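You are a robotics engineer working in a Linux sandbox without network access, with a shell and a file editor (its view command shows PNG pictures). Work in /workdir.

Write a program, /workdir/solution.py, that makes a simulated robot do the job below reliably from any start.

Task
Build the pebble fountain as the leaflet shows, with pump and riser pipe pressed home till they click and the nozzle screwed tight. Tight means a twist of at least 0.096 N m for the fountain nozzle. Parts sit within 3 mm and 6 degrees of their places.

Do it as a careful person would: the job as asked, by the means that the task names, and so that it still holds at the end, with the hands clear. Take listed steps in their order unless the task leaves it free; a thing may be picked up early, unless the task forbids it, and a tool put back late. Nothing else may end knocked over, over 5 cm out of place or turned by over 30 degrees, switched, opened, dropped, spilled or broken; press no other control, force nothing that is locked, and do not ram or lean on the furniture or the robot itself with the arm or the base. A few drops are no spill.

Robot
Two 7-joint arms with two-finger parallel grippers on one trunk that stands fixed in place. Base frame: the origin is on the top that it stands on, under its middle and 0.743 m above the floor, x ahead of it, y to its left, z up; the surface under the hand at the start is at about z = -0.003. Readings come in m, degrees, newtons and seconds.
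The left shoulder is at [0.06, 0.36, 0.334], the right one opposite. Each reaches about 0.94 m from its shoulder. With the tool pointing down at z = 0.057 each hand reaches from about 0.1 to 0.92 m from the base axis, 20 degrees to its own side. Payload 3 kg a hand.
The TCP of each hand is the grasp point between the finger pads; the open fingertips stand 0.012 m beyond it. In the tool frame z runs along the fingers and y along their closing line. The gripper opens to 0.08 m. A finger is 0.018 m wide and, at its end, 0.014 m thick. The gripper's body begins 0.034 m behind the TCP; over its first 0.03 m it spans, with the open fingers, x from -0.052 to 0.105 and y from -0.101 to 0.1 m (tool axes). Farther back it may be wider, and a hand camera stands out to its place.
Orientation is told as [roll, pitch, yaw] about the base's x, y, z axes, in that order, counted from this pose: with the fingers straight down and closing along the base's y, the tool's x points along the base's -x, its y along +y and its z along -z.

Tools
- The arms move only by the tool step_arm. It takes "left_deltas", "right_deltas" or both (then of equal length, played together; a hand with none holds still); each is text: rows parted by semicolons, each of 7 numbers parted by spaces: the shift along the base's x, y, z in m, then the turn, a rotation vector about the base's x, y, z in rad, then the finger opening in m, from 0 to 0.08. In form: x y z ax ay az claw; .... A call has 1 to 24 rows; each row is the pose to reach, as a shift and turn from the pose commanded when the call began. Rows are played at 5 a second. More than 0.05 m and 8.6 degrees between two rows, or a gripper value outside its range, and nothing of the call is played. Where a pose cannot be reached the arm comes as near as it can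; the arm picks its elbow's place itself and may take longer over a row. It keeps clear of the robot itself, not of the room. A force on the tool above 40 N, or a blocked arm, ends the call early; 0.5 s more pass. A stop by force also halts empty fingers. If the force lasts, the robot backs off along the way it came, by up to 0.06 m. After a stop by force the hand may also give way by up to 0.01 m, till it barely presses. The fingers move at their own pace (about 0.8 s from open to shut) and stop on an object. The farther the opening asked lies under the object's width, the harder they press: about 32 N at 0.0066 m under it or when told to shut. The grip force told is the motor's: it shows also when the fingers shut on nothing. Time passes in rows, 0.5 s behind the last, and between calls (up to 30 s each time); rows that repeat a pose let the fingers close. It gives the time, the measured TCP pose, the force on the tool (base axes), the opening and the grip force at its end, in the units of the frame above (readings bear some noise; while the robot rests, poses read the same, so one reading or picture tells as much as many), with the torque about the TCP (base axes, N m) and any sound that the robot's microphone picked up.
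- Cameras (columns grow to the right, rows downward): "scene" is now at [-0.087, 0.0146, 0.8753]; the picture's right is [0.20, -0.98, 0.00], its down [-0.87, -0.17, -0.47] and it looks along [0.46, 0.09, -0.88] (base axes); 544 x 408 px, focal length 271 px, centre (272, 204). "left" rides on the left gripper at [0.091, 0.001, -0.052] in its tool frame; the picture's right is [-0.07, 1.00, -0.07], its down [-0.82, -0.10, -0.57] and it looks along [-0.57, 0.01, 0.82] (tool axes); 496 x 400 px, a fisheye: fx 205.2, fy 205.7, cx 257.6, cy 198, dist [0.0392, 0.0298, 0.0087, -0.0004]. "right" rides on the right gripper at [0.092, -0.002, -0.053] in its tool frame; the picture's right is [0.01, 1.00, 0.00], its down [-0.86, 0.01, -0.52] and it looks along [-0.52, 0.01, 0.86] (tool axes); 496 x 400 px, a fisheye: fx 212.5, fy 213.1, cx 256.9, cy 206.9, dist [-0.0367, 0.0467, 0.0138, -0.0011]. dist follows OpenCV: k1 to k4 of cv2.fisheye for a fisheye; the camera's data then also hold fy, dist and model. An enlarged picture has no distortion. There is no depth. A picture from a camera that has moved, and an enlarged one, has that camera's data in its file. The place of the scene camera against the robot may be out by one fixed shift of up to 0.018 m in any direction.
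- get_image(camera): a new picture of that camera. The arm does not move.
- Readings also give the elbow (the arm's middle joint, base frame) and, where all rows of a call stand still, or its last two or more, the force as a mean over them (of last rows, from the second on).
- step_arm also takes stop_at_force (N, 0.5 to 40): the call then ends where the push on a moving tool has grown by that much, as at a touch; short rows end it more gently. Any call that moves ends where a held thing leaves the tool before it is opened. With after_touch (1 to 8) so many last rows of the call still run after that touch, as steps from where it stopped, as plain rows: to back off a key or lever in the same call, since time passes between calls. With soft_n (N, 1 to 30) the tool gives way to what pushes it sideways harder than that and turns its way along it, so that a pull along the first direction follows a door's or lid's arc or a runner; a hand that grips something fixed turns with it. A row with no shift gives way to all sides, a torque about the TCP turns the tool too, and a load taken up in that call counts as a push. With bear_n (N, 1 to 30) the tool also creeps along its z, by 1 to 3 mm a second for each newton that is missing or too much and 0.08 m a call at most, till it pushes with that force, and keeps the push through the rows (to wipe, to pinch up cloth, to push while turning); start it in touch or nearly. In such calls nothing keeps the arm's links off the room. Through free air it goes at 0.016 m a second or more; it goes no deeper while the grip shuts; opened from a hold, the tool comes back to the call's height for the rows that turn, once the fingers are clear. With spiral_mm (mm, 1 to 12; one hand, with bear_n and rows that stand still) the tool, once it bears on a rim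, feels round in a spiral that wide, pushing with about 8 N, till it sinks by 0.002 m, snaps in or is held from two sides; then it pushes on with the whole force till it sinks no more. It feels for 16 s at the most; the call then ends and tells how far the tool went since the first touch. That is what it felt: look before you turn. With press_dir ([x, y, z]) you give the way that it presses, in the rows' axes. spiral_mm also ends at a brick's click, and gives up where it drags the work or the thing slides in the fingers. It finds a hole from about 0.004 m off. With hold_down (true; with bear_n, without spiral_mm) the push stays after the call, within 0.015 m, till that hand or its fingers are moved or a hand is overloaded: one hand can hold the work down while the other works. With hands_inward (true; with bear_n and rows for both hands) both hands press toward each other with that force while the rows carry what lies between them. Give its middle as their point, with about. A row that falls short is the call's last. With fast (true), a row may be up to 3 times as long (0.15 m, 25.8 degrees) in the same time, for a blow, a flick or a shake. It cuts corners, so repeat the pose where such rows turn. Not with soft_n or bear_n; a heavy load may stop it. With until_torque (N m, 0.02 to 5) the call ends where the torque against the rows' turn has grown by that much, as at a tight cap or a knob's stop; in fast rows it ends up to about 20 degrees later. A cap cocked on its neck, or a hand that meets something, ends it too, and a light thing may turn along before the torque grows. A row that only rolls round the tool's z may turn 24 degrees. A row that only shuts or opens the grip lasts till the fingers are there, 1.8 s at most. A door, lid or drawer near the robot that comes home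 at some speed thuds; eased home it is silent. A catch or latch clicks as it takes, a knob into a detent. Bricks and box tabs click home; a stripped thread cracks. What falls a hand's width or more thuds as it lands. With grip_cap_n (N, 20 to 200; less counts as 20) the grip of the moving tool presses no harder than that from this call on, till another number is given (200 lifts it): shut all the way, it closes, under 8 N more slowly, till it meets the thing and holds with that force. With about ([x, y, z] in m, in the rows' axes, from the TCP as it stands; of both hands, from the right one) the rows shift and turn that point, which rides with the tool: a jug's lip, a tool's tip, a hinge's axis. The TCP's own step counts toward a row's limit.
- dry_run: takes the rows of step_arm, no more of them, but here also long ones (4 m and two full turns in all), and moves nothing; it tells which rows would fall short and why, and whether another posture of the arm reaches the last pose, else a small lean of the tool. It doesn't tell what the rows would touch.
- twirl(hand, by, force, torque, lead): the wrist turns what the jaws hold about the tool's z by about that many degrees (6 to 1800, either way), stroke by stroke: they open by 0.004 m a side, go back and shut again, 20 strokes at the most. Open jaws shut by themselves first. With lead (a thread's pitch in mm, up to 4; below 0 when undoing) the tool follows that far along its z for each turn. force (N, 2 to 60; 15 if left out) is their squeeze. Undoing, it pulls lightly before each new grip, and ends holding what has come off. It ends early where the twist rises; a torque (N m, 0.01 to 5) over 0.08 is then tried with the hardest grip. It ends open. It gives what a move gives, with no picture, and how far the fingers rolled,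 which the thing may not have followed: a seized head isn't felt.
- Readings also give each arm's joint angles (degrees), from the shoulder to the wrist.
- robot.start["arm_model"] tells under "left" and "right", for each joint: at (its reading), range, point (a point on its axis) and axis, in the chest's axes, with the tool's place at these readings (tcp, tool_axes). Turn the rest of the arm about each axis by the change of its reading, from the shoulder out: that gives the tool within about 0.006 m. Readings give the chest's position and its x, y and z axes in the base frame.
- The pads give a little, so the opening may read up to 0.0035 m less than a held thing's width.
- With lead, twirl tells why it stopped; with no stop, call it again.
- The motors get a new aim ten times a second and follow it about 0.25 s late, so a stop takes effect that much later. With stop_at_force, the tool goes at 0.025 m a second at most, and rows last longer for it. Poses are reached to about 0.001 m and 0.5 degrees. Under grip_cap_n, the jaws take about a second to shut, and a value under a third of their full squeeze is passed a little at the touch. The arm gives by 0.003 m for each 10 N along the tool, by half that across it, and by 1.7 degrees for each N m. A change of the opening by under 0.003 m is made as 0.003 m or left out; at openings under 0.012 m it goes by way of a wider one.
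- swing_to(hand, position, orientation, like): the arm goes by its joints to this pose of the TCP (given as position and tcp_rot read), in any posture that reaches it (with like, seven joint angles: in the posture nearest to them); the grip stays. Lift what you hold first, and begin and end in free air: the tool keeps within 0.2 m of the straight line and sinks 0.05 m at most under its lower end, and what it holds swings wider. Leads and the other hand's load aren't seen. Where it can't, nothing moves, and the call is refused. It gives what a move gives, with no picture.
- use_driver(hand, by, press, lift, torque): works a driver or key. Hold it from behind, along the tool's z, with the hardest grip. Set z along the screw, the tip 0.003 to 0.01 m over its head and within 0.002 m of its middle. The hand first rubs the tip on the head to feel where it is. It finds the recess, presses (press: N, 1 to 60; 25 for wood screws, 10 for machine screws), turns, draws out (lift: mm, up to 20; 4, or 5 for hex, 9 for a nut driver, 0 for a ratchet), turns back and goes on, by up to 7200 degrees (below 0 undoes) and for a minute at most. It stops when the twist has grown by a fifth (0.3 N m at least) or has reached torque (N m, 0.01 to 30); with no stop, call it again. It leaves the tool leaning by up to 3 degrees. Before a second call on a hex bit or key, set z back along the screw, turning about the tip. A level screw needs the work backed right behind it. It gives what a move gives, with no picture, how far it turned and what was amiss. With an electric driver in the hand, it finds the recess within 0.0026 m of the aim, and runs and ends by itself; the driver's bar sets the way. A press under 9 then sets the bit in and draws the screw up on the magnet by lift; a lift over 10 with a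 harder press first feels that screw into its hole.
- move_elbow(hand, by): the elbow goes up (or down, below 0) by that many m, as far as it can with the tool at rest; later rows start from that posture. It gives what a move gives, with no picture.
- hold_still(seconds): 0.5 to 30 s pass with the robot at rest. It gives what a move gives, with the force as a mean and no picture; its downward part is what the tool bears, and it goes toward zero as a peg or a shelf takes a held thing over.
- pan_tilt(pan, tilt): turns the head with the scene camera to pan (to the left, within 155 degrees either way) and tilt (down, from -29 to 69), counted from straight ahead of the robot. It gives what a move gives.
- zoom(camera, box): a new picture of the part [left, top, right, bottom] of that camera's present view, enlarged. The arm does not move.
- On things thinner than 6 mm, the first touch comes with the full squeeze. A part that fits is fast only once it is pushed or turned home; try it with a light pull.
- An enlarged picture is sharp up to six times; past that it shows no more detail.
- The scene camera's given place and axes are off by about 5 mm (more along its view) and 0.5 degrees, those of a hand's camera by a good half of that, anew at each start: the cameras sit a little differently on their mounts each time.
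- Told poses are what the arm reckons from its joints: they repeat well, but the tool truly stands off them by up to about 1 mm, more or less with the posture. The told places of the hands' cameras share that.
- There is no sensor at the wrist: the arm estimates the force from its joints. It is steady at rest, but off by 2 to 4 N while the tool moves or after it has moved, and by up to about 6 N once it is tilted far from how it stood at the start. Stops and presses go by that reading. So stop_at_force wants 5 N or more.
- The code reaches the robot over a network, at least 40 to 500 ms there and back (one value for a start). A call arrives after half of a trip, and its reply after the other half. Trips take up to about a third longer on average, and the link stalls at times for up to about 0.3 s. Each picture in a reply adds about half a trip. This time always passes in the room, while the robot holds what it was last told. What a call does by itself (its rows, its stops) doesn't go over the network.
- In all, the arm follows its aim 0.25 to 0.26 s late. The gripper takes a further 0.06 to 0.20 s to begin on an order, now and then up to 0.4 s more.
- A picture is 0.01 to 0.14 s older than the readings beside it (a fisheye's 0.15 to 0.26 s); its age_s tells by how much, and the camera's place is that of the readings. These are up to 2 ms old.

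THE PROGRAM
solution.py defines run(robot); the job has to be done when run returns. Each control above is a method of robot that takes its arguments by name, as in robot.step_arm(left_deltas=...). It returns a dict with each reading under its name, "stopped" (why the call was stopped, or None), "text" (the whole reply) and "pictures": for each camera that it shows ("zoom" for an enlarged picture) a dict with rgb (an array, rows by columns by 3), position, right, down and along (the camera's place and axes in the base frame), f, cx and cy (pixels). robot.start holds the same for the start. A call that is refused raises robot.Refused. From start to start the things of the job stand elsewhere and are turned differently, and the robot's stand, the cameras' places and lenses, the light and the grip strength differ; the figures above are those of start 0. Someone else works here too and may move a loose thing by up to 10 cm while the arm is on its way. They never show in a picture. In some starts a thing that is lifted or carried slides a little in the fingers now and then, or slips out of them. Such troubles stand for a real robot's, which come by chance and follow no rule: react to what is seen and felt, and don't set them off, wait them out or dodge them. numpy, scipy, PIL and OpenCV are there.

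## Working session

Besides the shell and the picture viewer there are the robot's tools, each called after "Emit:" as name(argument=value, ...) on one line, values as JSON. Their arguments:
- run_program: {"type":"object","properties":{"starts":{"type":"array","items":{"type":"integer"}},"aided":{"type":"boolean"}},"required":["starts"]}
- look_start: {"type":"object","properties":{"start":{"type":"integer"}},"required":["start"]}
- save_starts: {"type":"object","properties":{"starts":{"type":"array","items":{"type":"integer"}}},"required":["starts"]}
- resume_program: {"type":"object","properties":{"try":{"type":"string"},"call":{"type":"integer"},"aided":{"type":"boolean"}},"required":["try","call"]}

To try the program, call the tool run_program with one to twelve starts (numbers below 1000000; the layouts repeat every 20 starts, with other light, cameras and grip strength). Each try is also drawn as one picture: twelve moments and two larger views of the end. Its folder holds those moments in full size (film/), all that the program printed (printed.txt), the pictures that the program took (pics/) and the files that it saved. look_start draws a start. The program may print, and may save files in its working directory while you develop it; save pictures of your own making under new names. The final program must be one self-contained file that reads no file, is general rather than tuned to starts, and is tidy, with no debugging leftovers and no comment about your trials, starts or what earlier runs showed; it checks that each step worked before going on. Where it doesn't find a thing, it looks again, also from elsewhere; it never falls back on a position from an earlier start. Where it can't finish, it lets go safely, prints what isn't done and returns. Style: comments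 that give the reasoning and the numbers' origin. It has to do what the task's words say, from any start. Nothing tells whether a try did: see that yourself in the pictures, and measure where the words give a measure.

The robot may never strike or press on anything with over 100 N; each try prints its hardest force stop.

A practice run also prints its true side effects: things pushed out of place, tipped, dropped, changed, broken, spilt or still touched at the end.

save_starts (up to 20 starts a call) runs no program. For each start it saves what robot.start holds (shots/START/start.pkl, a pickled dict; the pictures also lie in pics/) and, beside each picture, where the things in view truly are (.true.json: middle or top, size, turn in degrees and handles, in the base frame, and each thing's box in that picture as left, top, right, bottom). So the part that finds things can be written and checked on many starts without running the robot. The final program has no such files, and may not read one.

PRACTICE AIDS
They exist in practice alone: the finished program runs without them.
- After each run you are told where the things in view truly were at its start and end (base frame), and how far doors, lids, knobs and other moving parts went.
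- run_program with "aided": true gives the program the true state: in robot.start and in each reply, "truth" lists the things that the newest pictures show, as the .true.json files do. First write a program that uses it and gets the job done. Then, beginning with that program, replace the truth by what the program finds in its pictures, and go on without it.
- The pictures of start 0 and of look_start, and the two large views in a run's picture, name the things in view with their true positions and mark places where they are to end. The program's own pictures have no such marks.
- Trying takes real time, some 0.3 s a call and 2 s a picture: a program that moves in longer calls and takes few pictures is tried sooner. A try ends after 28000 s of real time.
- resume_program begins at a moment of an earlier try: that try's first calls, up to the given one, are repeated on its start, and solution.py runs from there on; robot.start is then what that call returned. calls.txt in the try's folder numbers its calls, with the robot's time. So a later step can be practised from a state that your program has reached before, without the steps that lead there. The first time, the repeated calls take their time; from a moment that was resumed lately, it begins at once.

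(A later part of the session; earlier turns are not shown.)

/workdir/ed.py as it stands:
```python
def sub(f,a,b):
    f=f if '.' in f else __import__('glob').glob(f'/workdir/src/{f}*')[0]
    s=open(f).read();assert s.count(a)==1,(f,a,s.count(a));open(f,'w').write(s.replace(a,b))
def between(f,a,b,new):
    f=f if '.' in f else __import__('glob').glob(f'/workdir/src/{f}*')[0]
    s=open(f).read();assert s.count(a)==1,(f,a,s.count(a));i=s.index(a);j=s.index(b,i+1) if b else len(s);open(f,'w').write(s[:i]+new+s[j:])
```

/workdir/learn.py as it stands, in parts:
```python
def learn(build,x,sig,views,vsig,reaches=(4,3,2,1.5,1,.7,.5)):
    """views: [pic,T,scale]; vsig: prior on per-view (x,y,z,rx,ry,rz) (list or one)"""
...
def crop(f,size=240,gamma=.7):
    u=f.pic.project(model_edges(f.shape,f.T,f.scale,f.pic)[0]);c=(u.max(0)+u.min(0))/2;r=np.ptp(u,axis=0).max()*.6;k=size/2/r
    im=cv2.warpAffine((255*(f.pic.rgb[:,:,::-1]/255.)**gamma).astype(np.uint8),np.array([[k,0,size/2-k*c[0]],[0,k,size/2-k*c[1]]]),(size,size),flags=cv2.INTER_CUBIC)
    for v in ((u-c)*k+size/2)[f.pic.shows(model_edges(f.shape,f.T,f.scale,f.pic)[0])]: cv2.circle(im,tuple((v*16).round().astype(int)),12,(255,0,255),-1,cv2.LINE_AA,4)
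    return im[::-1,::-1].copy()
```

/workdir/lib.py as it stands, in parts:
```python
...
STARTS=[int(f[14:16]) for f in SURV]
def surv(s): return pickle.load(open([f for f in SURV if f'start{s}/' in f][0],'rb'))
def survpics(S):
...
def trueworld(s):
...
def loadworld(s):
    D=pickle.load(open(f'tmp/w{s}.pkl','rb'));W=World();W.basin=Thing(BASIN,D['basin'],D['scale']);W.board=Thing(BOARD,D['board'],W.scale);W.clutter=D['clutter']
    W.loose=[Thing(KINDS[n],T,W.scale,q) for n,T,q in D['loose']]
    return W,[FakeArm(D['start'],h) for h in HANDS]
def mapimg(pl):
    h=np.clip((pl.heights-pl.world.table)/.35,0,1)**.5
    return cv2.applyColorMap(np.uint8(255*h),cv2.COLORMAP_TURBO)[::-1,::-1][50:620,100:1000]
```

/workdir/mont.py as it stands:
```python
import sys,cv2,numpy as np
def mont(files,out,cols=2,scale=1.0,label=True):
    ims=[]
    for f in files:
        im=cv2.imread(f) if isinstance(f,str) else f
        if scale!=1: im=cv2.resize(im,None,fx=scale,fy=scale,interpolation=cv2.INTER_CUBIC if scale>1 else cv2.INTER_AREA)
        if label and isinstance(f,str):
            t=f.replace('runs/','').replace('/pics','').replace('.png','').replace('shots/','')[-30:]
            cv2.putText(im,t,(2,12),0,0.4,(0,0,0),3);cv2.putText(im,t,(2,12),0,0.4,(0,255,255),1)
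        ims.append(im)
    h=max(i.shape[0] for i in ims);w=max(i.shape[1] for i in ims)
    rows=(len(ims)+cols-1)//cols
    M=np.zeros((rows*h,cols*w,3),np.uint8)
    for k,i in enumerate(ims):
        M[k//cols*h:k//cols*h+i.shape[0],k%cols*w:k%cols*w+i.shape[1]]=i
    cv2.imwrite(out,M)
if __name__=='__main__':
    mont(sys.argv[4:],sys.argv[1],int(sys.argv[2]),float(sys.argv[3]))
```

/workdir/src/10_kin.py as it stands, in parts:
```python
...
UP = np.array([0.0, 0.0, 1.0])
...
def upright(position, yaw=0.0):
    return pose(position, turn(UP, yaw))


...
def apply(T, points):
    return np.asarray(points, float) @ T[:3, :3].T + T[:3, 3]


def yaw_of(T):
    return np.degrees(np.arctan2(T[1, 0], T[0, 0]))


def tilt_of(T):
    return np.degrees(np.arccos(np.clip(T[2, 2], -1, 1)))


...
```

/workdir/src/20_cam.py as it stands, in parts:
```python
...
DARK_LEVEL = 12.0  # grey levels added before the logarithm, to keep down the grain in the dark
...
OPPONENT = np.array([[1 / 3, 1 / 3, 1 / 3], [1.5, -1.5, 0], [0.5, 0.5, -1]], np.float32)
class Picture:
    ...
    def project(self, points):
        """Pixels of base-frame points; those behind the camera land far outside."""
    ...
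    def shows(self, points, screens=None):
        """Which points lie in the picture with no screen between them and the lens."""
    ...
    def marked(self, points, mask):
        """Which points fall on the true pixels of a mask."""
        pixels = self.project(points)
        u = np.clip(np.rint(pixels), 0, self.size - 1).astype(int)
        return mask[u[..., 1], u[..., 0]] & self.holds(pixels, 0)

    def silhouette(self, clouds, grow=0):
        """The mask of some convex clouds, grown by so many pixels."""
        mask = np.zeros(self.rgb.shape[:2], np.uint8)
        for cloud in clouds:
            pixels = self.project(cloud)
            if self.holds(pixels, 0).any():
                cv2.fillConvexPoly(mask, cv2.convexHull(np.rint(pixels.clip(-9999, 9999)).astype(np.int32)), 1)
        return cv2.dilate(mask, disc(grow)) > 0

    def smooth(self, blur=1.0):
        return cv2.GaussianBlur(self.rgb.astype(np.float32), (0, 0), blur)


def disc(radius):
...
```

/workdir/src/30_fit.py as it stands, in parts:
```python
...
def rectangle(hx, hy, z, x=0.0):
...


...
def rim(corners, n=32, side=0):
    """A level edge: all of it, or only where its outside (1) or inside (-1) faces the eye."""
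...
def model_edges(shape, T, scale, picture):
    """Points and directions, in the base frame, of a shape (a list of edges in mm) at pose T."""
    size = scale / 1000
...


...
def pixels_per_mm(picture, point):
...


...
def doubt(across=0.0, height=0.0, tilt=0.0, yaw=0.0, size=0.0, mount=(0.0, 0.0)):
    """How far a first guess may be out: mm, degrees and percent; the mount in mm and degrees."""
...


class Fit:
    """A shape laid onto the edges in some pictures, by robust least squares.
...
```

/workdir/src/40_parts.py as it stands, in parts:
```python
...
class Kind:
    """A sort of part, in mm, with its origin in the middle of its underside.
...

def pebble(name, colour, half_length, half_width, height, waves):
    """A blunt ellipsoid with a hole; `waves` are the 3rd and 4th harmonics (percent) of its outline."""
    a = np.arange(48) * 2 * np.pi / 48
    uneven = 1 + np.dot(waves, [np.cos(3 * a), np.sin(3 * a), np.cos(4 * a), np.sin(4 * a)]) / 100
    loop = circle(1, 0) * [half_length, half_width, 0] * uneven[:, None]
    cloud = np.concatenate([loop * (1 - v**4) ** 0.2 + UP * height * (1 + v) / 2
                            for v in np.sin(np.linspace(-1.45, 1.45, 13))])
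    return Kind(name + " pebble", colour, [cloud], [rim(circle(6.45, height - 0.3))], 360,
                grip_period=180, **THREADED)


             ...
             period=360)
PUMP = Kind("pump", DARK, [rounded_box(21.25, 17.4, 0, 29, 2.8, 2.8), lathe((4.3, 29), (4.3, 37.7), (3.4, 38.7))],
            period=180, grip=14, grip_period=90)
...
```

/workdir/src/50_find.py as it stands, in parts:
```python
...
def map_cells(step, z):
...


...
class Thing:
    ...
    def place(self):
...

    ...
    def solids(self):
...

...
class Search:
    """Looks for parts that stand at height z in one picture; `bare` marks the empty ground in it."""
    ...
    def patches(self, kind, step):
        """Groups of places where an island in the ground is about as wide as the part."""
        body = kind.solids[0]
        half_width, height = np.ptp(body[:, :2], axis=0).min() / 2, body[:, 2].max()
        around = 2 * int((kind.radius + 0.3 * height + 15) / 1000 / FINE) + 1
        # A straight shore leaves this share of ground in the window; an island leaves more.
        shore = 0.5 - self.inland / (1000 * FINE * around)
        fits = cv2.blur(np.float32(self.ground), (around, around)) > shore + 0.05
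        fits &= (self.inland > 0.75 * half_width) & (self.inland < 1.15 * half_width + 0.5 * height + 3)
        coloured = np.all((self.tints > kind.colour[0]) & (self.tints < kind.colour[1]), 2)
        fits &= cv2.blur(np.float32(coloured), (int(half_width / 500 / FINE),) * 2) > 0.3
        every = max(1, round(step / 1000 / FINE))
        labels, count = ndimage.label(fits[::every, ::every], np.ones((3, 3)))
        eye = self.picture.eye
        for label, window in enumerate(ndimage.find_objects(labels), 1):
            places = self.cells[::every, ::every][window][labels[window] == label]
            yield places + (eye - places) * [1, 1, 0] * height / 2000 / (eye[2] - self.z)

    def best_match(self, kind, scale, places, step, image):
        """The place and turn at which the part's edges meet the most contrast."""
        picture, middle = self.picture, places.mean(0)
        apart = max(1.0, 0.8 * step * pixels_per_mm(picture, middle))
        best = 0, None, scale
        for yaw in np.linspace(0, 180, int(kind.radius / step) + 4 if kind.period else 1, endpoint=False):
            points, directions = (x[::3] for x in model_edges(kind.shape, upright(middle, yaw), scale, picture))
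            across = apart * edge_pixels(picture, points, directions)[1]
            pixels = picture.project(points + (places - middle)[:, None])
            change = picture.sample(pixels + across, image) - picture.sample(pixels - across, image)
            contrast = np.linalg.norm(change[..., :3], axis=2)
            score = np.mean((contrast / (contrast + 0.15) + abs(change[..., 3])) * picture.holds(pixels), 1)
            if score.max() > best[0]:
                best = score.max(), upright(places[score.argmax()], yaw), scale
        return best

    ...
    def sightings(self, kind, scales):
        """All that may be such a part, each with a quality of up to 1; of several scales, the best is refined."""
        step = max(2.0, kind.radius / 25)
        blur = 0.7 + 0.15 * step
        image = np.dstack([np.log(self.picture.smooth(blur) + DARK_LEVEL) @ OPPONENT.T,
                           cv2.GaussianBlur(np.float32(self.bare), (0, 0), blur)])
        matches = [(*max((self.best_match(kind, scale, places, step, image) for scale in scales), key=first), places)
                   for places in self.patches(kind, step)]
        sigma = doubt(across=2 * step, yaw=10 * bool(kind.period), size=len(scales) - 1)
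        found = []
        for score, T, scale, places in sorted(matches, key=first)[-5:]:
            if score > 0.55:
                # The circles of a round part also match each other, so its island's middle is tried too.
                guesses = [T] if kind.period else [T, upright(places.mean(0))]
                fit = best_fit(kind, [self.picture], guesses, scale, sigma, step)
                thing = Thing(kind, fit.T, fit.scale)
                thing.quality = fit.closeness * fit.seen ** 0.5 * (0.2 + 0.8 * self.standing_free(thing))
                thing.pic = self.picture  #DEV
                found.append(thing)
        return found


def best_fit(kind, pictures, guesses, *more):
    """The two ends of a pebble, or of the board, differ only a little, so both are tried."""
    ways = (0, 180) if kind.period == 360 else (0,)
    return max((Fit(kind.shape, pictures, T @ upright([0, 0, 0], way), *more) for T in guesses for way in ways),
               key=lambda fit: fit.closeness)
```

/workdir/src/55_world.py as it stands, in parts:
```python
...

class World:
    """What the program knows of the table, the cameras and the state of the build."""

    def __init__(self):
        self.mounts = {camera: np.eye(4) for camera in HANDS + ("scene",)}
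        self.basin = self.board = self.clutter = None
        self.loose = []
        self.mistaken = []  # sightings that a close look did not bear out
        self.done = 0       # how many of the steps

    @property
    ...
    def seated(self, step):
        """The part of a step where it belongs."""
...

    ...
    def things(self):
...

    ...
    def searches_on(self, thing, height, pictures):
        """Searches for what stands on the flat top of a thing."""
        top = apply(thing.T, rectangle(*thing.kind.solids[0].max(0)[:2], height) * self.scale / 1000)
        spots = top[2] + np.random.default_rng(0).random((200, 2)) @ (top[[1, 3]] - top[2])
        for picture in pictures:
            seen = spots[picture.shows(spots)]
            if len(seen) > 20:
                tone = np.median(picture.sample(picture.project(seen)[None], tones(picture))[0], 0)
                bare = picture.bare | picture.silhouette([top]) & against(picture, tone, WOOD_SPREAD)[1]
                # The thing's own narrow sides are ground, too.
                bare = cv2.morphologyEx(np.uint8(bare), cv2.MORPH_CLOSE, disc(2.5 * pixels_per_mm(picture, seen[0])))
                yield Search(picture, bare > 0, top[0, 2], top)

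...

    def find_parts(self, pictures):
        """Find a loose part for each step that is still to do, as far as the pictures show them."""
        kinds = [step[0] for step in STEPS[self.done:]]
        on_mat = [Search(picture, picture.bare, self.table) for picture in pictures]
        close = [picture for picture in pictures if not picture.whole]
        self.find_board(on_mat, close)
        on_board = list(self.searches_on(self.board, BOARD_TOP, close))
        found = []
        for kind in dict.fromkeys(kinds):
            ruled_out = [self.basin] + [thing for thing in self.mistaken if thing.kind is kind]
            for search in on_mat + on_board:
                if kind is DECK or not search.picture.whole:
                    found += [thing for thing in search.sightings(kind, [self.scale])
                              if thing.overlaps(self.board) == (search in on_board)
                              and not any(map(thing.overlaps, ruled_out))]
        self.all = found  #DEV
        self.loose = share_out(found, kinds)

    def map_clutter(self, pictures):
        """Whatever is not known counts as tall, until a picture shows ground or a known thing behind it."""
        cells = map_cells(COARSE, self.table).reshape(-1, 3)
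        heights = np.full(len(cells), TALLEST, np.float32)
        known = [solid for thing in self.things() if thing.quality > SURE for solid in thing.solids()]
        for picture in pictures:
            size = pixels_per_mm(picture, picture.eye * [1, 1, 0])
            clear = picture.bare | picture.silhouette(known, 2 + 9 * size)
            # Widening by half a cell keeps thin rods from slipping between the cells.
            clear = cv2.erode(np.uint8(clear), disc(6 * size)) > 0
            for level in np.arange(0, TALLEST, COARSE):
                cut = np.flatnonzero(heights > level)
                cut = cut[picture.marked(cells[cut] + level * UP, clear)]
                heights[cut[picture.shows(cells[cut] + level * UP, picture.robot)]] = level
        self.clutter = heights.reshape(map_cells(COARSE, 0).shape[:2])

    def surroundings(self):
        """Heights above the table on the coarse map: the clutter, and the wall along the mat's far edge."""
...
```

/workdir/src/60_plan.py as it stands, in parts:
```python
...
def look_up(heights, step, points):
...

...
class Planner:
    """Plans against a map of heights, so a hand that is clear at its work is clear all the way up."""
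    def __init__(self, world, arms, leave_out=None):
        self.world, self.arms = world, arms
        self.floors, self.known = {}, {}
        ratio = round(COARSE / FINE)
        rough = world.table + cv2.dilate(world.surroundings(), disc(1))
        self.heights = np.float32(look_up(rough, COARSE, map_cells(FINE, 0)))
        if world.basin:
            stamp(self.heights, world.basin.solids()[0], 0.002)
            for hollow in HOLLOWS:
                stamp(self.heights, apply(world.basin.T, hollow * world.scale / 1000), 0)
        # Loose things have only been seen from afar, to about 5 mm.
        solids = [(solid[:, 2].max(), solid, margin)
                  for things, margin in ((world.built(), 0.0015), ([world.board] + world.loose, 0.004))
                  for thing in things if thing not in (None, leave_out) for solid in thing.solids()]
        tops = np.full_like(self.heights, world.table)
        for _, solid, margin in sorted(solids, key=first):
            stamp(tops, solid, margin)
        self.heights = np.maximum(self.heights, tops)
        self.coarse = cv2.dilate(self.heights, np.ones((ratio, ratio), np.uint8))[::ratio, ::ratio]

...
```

View /workdir/tmp/a.png

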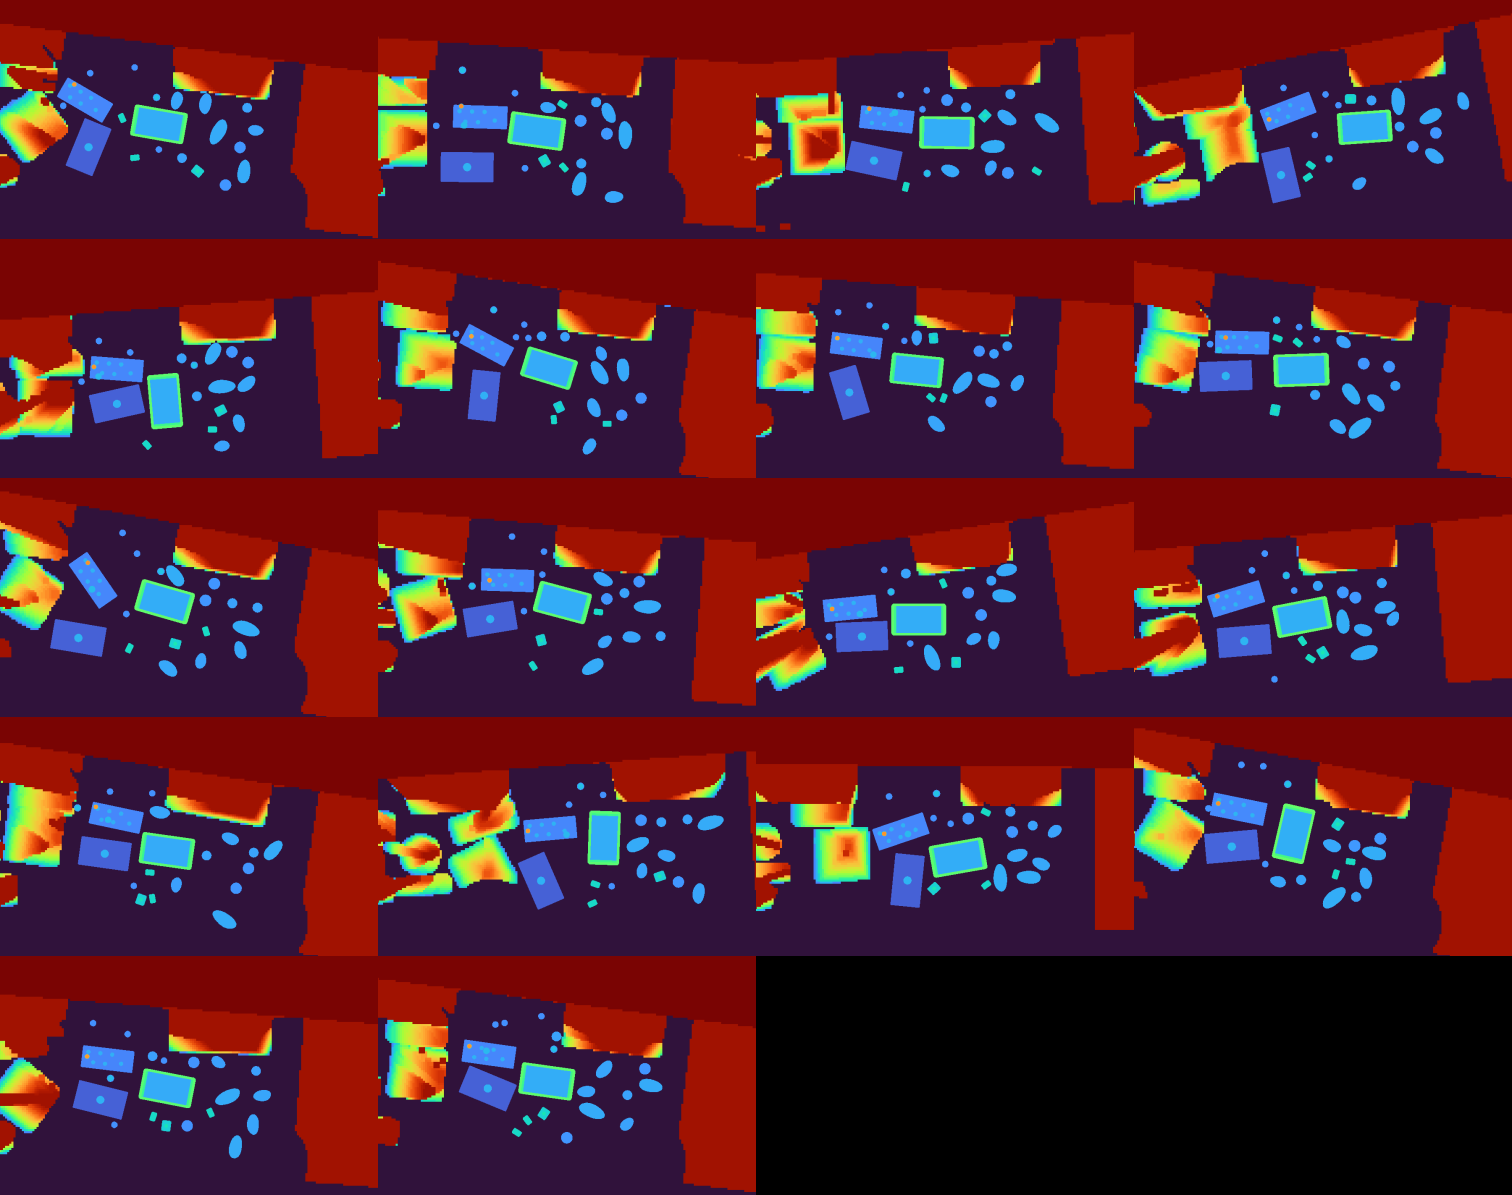

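```bash
cd /workdir && export OPENBLAS_NUM_THREADS=1 && cat > t8.py <<'EOF'
exec(open('lib.py').read())
from multiprocessing import Pool
cv2.setNumThreads(1)
def one(s):
    W,A=loadworld(s);t=time.time();out=[];ims=[]
    for i,st in enumerate(STEPS):
        W.done=i;seat=W.seated(st);c=[p for p in W.loose if p.kind is st[0]]
        m=None
        for tag,how in (('','fitting'),('S','staging')):
            for p in c:
                pl=Planner(W,A,p);m=getattr(pl,how)(p,seat)
                if m: break
            if m: break
        if m: out.append(tag+m.arm.hand[0]+'%.0f'%(180-tilt_of(m.take.tool))+':%.0f'%m.cost)
        else:
            out.append('XX'+st[0].name[:4]);im=mapimg(Planner(W,A)).copy();u=np.array([1100-1-100,700-1-50])-((p.place[:2]-MAP_FROM)/FINE)[::-1]
            im=cv2.getRectSubPix(im,(200,200),tuple(u));cv2.putText(im,'%d %s'%(s,p.kind.name),(5,15),0,.5,(255,255,255));ims.append(im)
        W.loose.remove(p)
    print(s,'%.0fs'%(time.time()-t),' '.join(out),flush=True);return ims
with Pool(2) as p: ims=sum(p.map(one,[int(a) for a in sys.argv[1:]] or STARTS,1),[])
if ims: mont(ims,'tmp/a.png',7,1)
EOF
time timeout 560 python3 t8.py 40 41 42 43
```

```text
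40 7s l0:3 r0:2 Sl20:5 l0:2 l45:5 l45:5 l45:3 l45:3 l45:2 Sr20:6 r45:2 XXblac XXring r45:4 l20:3 l45:3 l45:2 l45:3 l45:2
41 9s Sl20:6 Sl20:6 XXfilt l0:3 l45:6 Sl0:2 l45:5 Sl20:6 l45:2 l45:3 l45:2 Sl20:6 r45:3 XXyell l45:2 l45:2 l45:2 l45:3 l45:2
42 9s l0:2 Sr20:7 Sr45:8 l0:2 l45:6 r45:6 l45:3 r45:6 l45:2 r20:4 l45:2 l45:2 l45:2 l45:3 r45:2 l45:4 Sl0:2 r45:4 XXtea 
43 8s l0:3 r0:3 r0:4 l0:2 r45:5 Sr0:2 l45:3 r45:3 r45:2 r45:4 r45:2 r45:3 r45:2 l20:4 r45:2 r45:1 r45:2 r45:2 XXtea 
real	0m17.445s
user	0m33.499s
sys	0m0.490s
```

```bash
cd /workdir && export OPENBLAS_NUM_THREADS=1 && time timeout 560 python3 t8.py | cut -c1-160
```

```text
40 7s l0:3 r0:2 Sl20:5 l0:2 l45:5 l45:5 l45:3 l45:3 l45:2 Sr20:6 r45:2 XXblac XXring r45:4 l20:3 l45:3 l45:2 l45:3 l45:2
41 9s Sl20:6 Sl20:6 XXfilt l0:3 l45:6 Sl0:2 l45:5 Sl20:6 l45:2 l45:3 l45:2 Sl20:6 r45:3 XXyell l45:2 l45:2 l45:2 l45:3 l45:2
42 9s l0:2 Sr20:7 Sr45:8 l0:2 l45:6 r45:6 l45:3 r45:6 l45:2 r20:4 l45:2 l45:2 l45:2 l45:3 r45:2 l45:4 Sl0:2 r45:4 XXtea 
43 8s l0:3 r0:3 r0:4 l0:2 r45:5 Sr0:2 l45:3 r45:3 r45:2 r45:4 r45:2 r45:3 r45:2 l20:4 r45:2 r45:1 r45:2 r45:2 XXtea 
45 7s r0:3 Sr20:3 Sl20:5 l0:2 l45:5 l45:5 l45:3 l45:3 l45:2 l45:2 l45:2 l45:2 XXring l45:2 l45:2 l45:3 l45:3 l45:2 XXtea 
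44 9s r0:6 Sl20:4 Sr20:5 l0:6 r45:6 r45:4 l45:3 r45:4 l20:8 r45:3 l45:2 l45:6 XXring XXyell l45:2 l45:2 r20:8 l45:2 Sl0:2
46 7s XXpump r0:2 Sr20:4 l0:2 l45:5 r45:5 l45:2 r45:2 l45:2 r45:3 l45:2 r45:3 l20:3 r20:3 l45:2 l45:3 l45:2 l45:3 l45:2
47 10s Sl45:11 r0:2 XXfilt l0:2 l45:5 Sl20:7 l45:3 Sl0:2 l45:2 l45:3 Sl20:5 XXblac XXring XXyell l45:2 r45:2 l45:3 r45:3 r45:3
48 7s r0:2 l0:2 XXfilt l0:2 l45:5 r45:5 l45:3 XXred  l45:2 r45:4 l45:2 r45:4 l45:2 r45:4 XXnozz l20:4 l45:2 l45:2 l45:3
49 7s r0:2 r0:2 XXfilt l0:2 l45:5 r45:5 l45:4 r45:7 l45:2 XXwhit r45:2 l45:4 l45:2 l45:3 l45:3 l45:3 l45:3 r45:2 r45:3
52 9s l0:4 XXfilt XXfilt l0:4 l45:6 Sl0:7 l45:3 r45:3 l45:2 XXwhit l45:3 l45:3 r45:2 l45:3 l45:2 l45:3 l45:2 l45:3 l45:2
53 7s r0:3 Sl20:5 XXfilt l0:3 r45:6 l45:6 l45:3 XXred  l45:2 XXwhit l20:4 r45:2 r45:4 r45:2 l45:2 r20:5 l45:2 r45:4 XXtea 
54 8s Sr20:5 r0:2 r0:2 l0:2 l45:4 Sl20:5 l45:3 r45:4 l45:2 l45:3 l45:2 XXblac r45:4 r20:3 XXnozz r45:3 l45:2 l45:2 l45:3
55 9s Sr45:8 l0:2 Sl20:4 r0:2 l45:5 r45:7 r45:3 r45:3 r45:2 r45:5 l45:3 r45:3 XXring r45:4 r45:2 r45:6 r20:6 r45:3 r45:2
56 9s r0:3 l0:2 XXfilt l0:2 r45:5 Sl0:5 l45:3 Sr20:8 l45:2 r45:4 r45:2 r45:4 l45:2 r45:3 r45:2 r45:2 Sr20:5 r45:3 XXtea 
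57 7s l0:2 l0:3 l0:2 l0:2 l45:5 l45:4 l45:4 Sl0:2 l45:3 l45:2 l45:3 l45:2 XXring l45:4 l20:3 r45:2 l45:2 r45:2 l45:2
58 8s r0:2 l0:3 XXfilt l0:2 l45:5 r45:5 l45:3 XXred  l45:2 l45:4 r45:3 r45:4 XXring XXyell l45:2 l45:2 XXcup l45:2 l45:3
59 8s r0:2 r0:2 Sr20:4 l0:2 l45:4 l45:4 l45:3 r45:3 l45:2 r20:5 l45:2 l45:2 l45:3 XXyell XXnozz l45:4 l45:2 r45:2 l45:3
real	1m13.638s
user	2m23.257s
sys	0m1.892s
```

View /workdir/tmp/a.png

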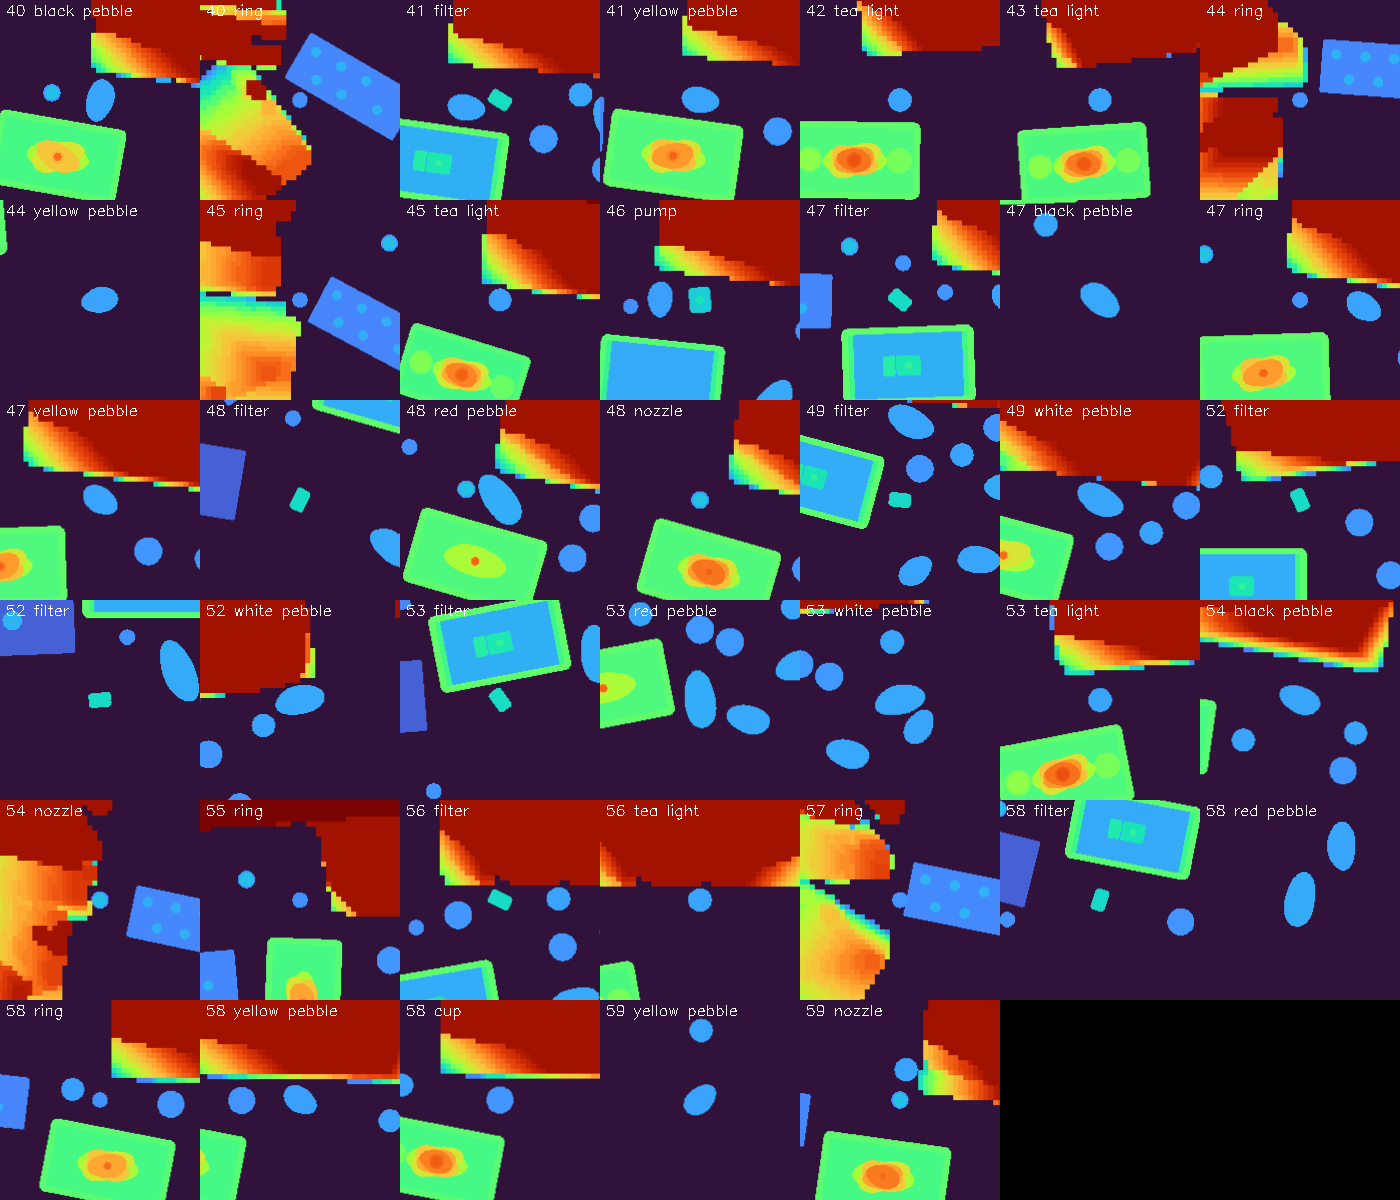

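```bash
cd /workdir && export OPENBLAS_NUM_THREADS=1
cat learn.py; cat > t7.py <<'EOF'
exec(open('lib.py').read())
ims=[]
S=surv(40);P=survpics(S)
for i in (6,12,16): ims.append(cv2.resize(P[i].rgb[:,:,::-1],(496,440)))
mont(ims,'tmp/a.png',3,1)
EOF
python3 t7.py
```

```text
def learn(build,x,sig,views,vsig,reaches=(4,3,2,1.5,1,.7,.5)):
    """views: [pic,T,scale]; vsig: prior on per-view (x,y,z,rx,ry,rz) (list or one)"""
    x=np.array(x,float);x0=x.copy();sig=np.array(sig,float);n=len(x)
    vs=np.broadcast_to(np.array(vsig,float)+1e-5,(len(views),6));V=np.zeros((len(views),6));ims=[v[0].smooth() for v in views]
    for reach in reaches:
        sh=build(*x);shs=[build(*(x+.02*sig[i]*np.eye(n)[i])) for i in range(n)];E=[]
        for k,((p,T0,sc),im) in enumerate(zip(views,ims)):
            T=nudged(T0,V[k]);P,D=model_edges(sh,T,sc,p);ok=p.shows(P);P,D=P[ok],D[ok];px,nm=edge_pixels(p,P,D)
            ppm=pixels_per_mm(p,P.mean(0));r=max(1.5,reach*ppm);off,c=seek_edges(p,im,px,nm,r);J=np.zeros((len(P),n+6*len(views)))
            for i in range(n):
                p2,n2=edge_pixels(p,*model_edges(shs[i],T,sc,p));j=cKDTree(np.c_[p2,n2*20]).query(np.c_[px,nm*20])[1]
                d=np.sum((p2[j]-px)*nm,1);J[:,i]=np.where(np.linalg.norm(p2[j]-px,axis=1)<.6*ppm,d,0)/(.02*sig[i])
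            for i in range(6): J[:,n+6*k+i]=np.sum((p.project(apply(nudged(T,.01*np.eye(6)[i])@inverse(T),P))-px)*nm,1)/.01
            E.append((J/(.3*r),off/(.3*r),c))
        J,m,c=(np.concatenate(a) for a in zip(*E));S=np.r_[sig,vs.ravel()];cur=np.r_[x-x0,V.ravel()];st=0*cur
        for sp in (4,2,1,1):
            w=(c/(c+.05))**2/(sp+(m-J@st)**2);st=np.linalg.solve(J.T@(w[:,None]*J)+np.diag(S**-2.),J.T@(w*m)-cur/S**2)
        x+=st[:n];V+=st[n:].reshape(-1,6)
    class F: pass
    out=[]
    for k,(p,T0,sc) in enumerate(views):
        f=F();f.shape=build(*x);f.T=nudged(T0,V[k]);f.scale=sc;f.pic=p;out.append(f)
    return x,V,np.mean((c>.03)/(1+(m-J@st)**2)),out
def crop(f,size=240,gamma=.7):
    u=f.pic.project(model_edges(f.shape,f.T,f.scale,f.pic)[0]);c=(u.max(0)+u.min(0))/2;r=np.ptp(u,axis=0).max()*.6;k=size/2/r
    im=cv2.warpAffine((255*(f.pic.rgb[:,:,::-1]/255.)**gamma).astype(np.uint8),np.array([[k,0,size/2-k*c[0]],[0,k,size/2-k*c[1]]]),(size,size),flags=cv2.INTER_CUBIC)
    for v in ((u-c)*k+size/2)[f.pic.shows(model_edges(f.shape,f.T,f.scale,f.pic)[0])]: cv2.circle(im,tuple((v*16).round().astype(int)),12,(255,0,255),-1,cv2.LINE_AA,4)
    return im[::-1,::-1].copy()
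```

View /workdir/tmp/a.png

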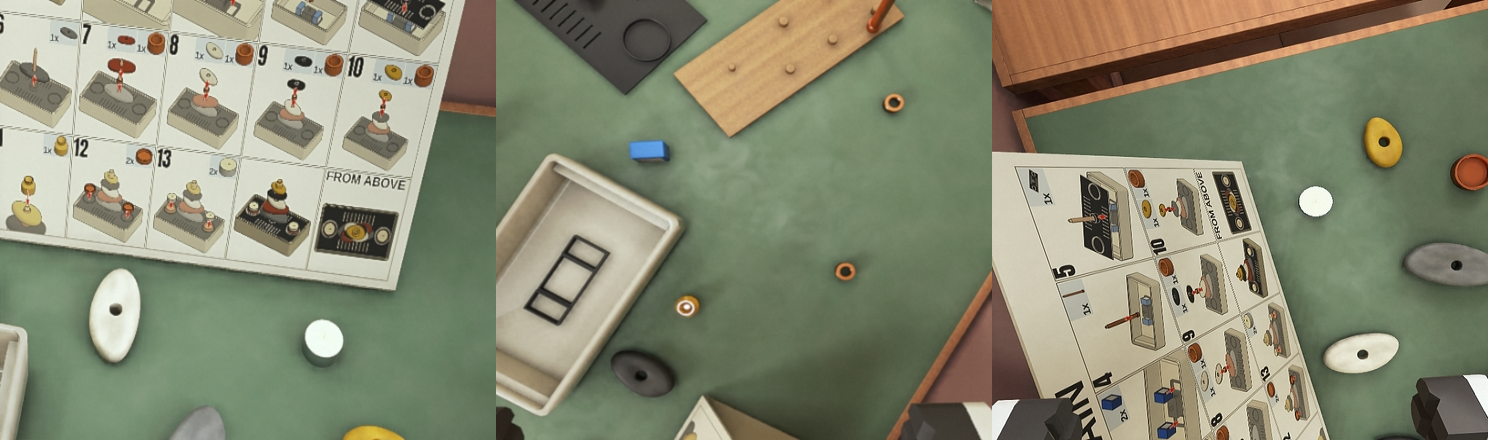

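```bash
cd /workdir && export OPENBLAS_NUM_THREADS=1 && cat > tmp/e.py <<'EOF'
from ed import *
sub('50','def best_match(self, kind, scale, places, step, image):','''def edge_image(self, step):
        blur = 0.7 + 0.15 * step
        return np.dstack([np.log(self.picture.smooth(blur) + DARK_LEVEL) @ OPPONENT.T,
                          cv2.GaussianBlur(np.float32(self.bare), (0, 0), blur)])

    def best_match(self, kind, scale, places, yaws, step, image):''')
sub('50','for yaw in np.linspace(0, 180, int(kind.radius / step) + 4 if kind.period else 1, endpoint=False):','for yaw in yaws:')
between('50','''        blur = 0.7 + 0.15 * step
        image =''','        sigma = doubt','''        yaws = np.linspace(0, 180, int(kind.radius / step) + 4 if kind.period else 1, endpoint=False)
        image = self.edge_image(step)
        matches = [(*max((self.best_match(kind, s, places, yaws, step, image) for s in scales), key=first), places)
                   for places in self.patches(kind, step)]
''')
sub('50','''

def best_fit''','''
    def cards(self, count):
        """Poses for the leaflets, whose lower edges run along the shore of the ground and face the robot."""
        shore = self.cells[::2, ::2][abs(self.inland[::2, ::2] - 4) < 3]
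        for _ in range(count):
            T = self.best_match(LEAFLET, 1, shore, np.arange(-40, 41, 2), 6, self.edge_image(3))[1]
            shore = shore[np.linalg.norm(shore - T[:3, 3], axis=1) > 0.4]
            yield T


def best_fit''')
sub('40','PUMP = Kind','''LEAFLET_FACE = np.array([[0, 205, 0], [0, -205, 0], [115, -205, 285], [115, 205, 285.0]])
LEAFLET = Kind("leaflet", PALE, [LEAFLET_FACE])
PUMP = Kind''')
EOF
PYTHONPATH=. python3 tmp/e.py; cat > t7.py <<'EOF'
exec(open('lib.py').read())
ims=[]
for s in STARTS[::2]:
    S,P,W=trueworld(s);t=time.time()
    for T in Search(P[0],P[0].bare,W.table).cards(2):
        V=[[p,T,1] for p in P if p.shows(model_edges(LEAFLET.shape,T,1,p)[0]).sum()>12]
        def build(w,u,h,x,y,a): return [rim(apply(upright([x,y,0],a),np.array([[0,w,0],[0,-w,0],[u,-w,h],[u,w,h]])),120)]
        try: x,_,c,fs=learn(build,[205,115,285,0,0,0],[20,20,20,10,20,3],V,[1,1,1,0,0,0],(20,15,10,8,6,4,3,2))
        except Exception as e: continue
        print(s,T[:2,3],round(yaw_of(T)),len(V),x,round(c,2));ims.append(crop(fs[0],160)[::-1,::-1])
mont(ims,'tmp/a.png',9,1)
EOF
python3 t7.py
```

```text
40 [ 0.56 -0.15] -6 7 [211.46 149.83 266.41   2.15   3.95  -1.53] 0.9
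40 [0.42 0.3 ] -10 7 [225.04 120.94 281.41   7.76 -21.48   1.53] 0.21
42 [ 0.61 -0.24] 6 7 [199.28 142.15 249.49   1.24  -0.47  -2.69] 0.86
42 [0.54 0.71] 2 5 [193.86 148.43 266.62 -12.71  -4.58   1.13] 0.65
44 [ 0.53 -0.19] 4 7 [208.58 149.94 260.82  -2.84  -9.66   0.79] 0.82
44 [0.31 0.21] 6 8 [210.74  84.19 291.6   28.51   5.47  -1.45] 0.3
46 [ 0.57 -0.09] -6 9 [211.77 151.5  265.67   2.79   5.37  -0.91] 0.84
46 [0.54 0.73] -14 5 [211.22  99.6  282.79   6.77  -3.19  -0.83] 0.2
48 [ 0.57 -0.15] -10 7 [215.76 151.86 272.72   2.25  -8.24  -0.75] 0.83
48 [0.51 0.63] -34 5 [192.59 117.09 287.75  -6.81 -13.46   2.25] 0.21
52 [ 0.58 -0.09] 8 9 [213.33 152.87 267.41  -2.08 -13.52   0.59] 0.87
52 [-0.11  0.23] 8 3 [244.59 119.45 284.47  -3.9    9.93   0.94] 0.53
54 [ 0.53 -0.11] -10 8 [218.45 139.36 250.25   4.96  -9.14  -0.81] 0.83
54 [0.57 0.29] -14 7 [202.79 111.7  304.04 -10.37  -8.61   2.15] 0.37
56 [0.44 0.62] 24 6 [209.08 121.11 285.26   1.53  12.75  -2.13] 0.13
56 [0.42 0.07] 12 9 [205.3  103.2  285.75  -0.97   8.23  -1.82] 0.18
58 [ 0.55 -0.13] -2 8 [206.14 116.93 277.59  -0.3    0.45   0.11] 0.54
58 [0.24 0.19] -6 9 [202.1  131.28 270.13 -13.21  -0.14   0.84] 0.16
```

View /workdir/tmp/a.png

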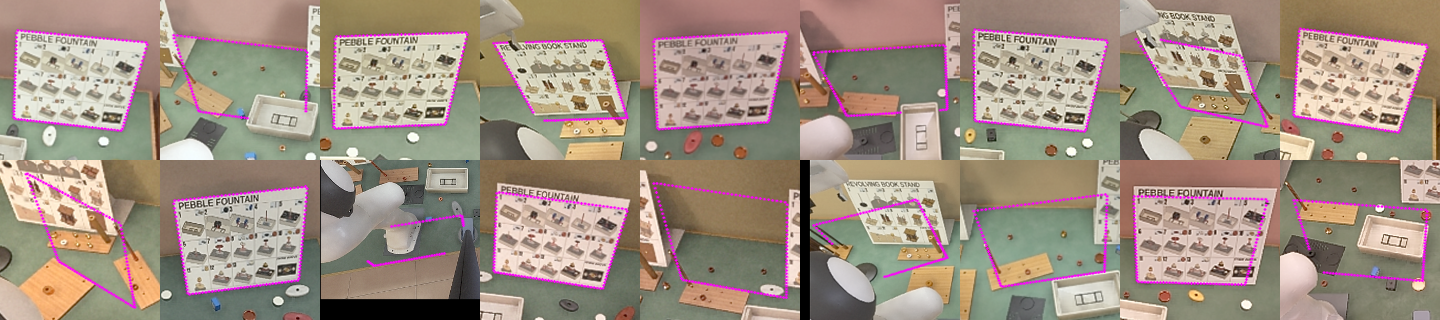

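```bash
cd /workdir && export OPENBLAS_NUM_THREADS=1 && cat > tmp/e.py <<'EOF'
from ed import *
between('50','    def cards(self','def best_fit','''    def leaflets(self):
        """Poses and scales for the leaflets: pale cards that face the robot, with ground at their lower edge."""
        shore = self.cells[::2, ::2][abs(self.inland[::2, ::2] - 4) < 3]
        middle = shore + LEAFLET_FACE.mean(0) / 1000
        pale = LEAFLET.coloured(self.picture.tints) & ~self.bare
        pale = cv2.blur(np.float32(pale), (int(250 * pixels_per_mm(self.picture, middle.mean(0))),) * 2)
        shore, image = shore[self.picture.marked(middle, pale > 0.5) & self.picture.shows(middle)], self.edge_image(3)
        while len(shore):
            _, T, scale = max((self.best_match(LEAFLET, scale, shore, np.arange(-30, 31, 2), 6, image)
                               for scale in np.arange(0.85, 1.2, 0.03)), key=first)
            shore = shore[np.linalg.norm(shore - T[:3, 3], axis=1) > 0.4]
            yield T, scale


''')
sub('50','''        coloured = np.all((self.tints > kind.colour[0]) & (self.tints < kind.colour[1]), 2)
        fits &= cv2.blur(np.float32(coloured),''','''        fits &= cv2.blur(np.float32(kind.coloured(self.tints)),''')
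sub('50','best = 0, None, scale','best = -1, None, scale')
sub('40','''

def pebble(''','''
    def coloured(self, tints):
        return np.all((tints > self.colour[0]) & (tints < self.colour[1]), -1)


def pebble(''')
between('40','LEAFLET_FACE =','PUMP =','''LEAFLET_FACE = np.array([[0, 211.5, 0], [0, -211.5, 0], [151, -211.5, 266], [151, 211.5, 266]])
LEAFLET = Kind("leaflet", PALE, [LEAFLET_FACE])
''')
sub('55','        self.loose = []\n','        self.loose, self.leaflets = [], []\n')
sub('55','    def find_parts(self','''    def find_leaflets(self, pictures):
        self.leaflets = []
        for T, scale in islice(Search(pictures[0], pictures[0].bare, self.table).leaflets(), 3):
            fit = Fit(LEAFLET.shape, pictures, T, scale, doubt(across=10, yaw=3, size=3), 10)
            self.debug = getattr(self, 'debug', []) + [round(fit.closeness, 2), round(fit.scale, 2)]  #DEV
            if fit.closeness > SURE:
                self.leaflets.append(Thing(LEAFLET, fit.T, fit.scale))

    def find_parts(self''')
sub('55','for thing in self.things() if thing.quality > SURE for solid in thing.solids()]','for thing in self.things() + self.leaflets if thing.quality > SURE\n                 for solid in thing.solids()]')
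between('55','''        for picture in pictures:
            size = pixels''','        self.clutter = heights','''        wood = self.board and self.tint_of(self.board, pictures)
        over_mat, over_wood = [], []
        for picture in pictures:
            size = pixels_per_mm(picture, picture.eye * [1, 1, 0])
            clear = picture.bare | picture.silhouette(known, 2 + 9 * size)
            over_mat.append(lowest_view(picture, cells, clear, size))
            if self.board:
                lightness = cv2.morphologyEx(picture.tints[..., 2], cv2.MORPH_GRADIENT, disc(1))
                flat = (np.linalg.norm((picture.tints - wood) / WOOD_SPREAD, axis=2) < 1) & (lightness < 0.15)
                flat = cv2.dilate(cv2.erode(np.uint8(flat), disc(8 * size)), disc(2 + 12 * size)) > 0
                over_wood.append(lowest_view(picture, cells, clear | flat, size))
        heights = np.min(over_mat, 0)
        if over_wood:  # plain wood in two pictures is a board, with at most some small parts on it
            heights = np.minimum(heights, np.maximum(np.sort(over_wood, 0)[1], 0.02))
''')
sub('55','        heights = np.full(len(cells), TALLEST, np.float32)\n','')
sub('55','''

class World''','''

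def lowest_view(picture, cells, clear, size):
    """For each cell, the least height at which the picture looks past it at `clear` pixels."""
    # Half a cell is taken off, so that thin rods cannot slip between the cells.
    clear = cv2.erode(np.uint8(clear), disc(5 * size)) > 0
    heights = np.full(len(cells), TALLEST, np.float32)
    for level in np.arange(0, TALLEST, COARSE):
        cut = np.flatnonzero(heights > level)
        cut = cut[picture.marked(cells[cut] + level * UP, clear)]
        heights[cut[picture.shows(cells[cut] + level * UP, picture.robot)]] = level
    return heights


class World''')
sub('60','''        rough = world.table + cv2.dilate(world.surroundings(), disc(1))
        self.heights = np.float32(look_up(rough, COARSE, map_cells(FINE, 0)))
''','''        rough = world.surroundings()
        rough = np.maximum(rough, cv2.dilate(rough * (rough > 0.05), disc(1)))  # a wider berth for what is tall
        self.heights = np.float32(world.table + look_up(rough, COARSE, map_cells(FINE, 0)))
''')
sub('60','''        tops = np.full''','''        for leaflet, share in product(world.leaflets, np.linspace(0, 1, 60)):  # a ramp, with its prop behind
            back, half, top = LEAFLET_FACE[3] * leaflet.scale / 1000
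            stair = apply(leaflet.T, rectangle(back, half, share * top, (1 + share) * back))
            solids.append((stair[0, 2], stair, 0.004 + 0.008 * share))
        tops = np.full''')
sub('20','''            pixels = self.project(cloud)
            if''','''            if self.dist is not None and len(cloud) < 10:  # a fisheye bends long straight edges
                cloud = np.linspace(cloud[:, None], cloud[None], 7).reshape(-1, 3)
            pixels = self.project(cloud)
            if''')
EOF
PYTHONPATH=. python3 tmp/e.py; cat > t7.py <<'EOF'
exec(open('lib.py').read())
from multiprocessing import Pool
def one(s):
    S,P,_=trueworld(s);W,A=loadworld(s);t=time.time();W.find_leaflets(P);t1=time.time();W.map_clutter([p for p in P if p.whole])
    print(s,np.array(W.debug),end=' ')
    D=pickle.load(open(f'tmp/w{s}.pkl','rb'));D['clutter']=W.clutter;D['leaflets']=[(l.T,l.scale) for l in W.leaflets];pickle.dump(D,open(f'tmp/w{s}.pkl','wb'))
    return cv2.resize(mapimg(Planner(W,A))[:470,:800],None,fx=.3,fy=.3,interpolation=cv2.INTER_AREA)
with Pool(2) as p: ims=p.map(one,STARTS,1);p.close();p.join()
mont(ims,'tmp/a.png',6,1)
EOF
sed -i "s/^    return W,\[FakeArm/    W.leaflets=[Thing(LEAFLET,*l) for l in D.get('leaflets',[])]\n&/" lib.py; python3 t7.py
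```

```text
multiprocessing.pool.RemoteTraceback: 
"""
Traceback (most recent call last):
  File "/workdir/t7.py", line 4, in one
    S,P,_=trueworld(s);W,A=loadworld(s);t=time.time();W.find_leaflets(P);t1=time.time();W.map_clutter([p for p in P if p.whole])
                                                                                        ~~~~~~~~~~~~~^^^^^^^^^^^^^^^^^^^^^^^^^^^
  File "src/55_world.py", line 153, in map_clutter
    wood = self.board and self.tint_of(self.board, pictures)
                          ^^^^^^^^^^^^
AttributeError: 'World' object has no attribute 'tint_of'
"""

The above exception was the direct cause of the following exception:

Traceback (most recent call last):
  File "/workdir/t7.py", line 8, in <module>
    with Pool(2) as p: ims=p.map(one,STARTS,1);p.close();p.join()
                           ~~~~~^^^^^^^^^^^^^^
AttributeError: 'World' object has no attribute 'tint_of'
```

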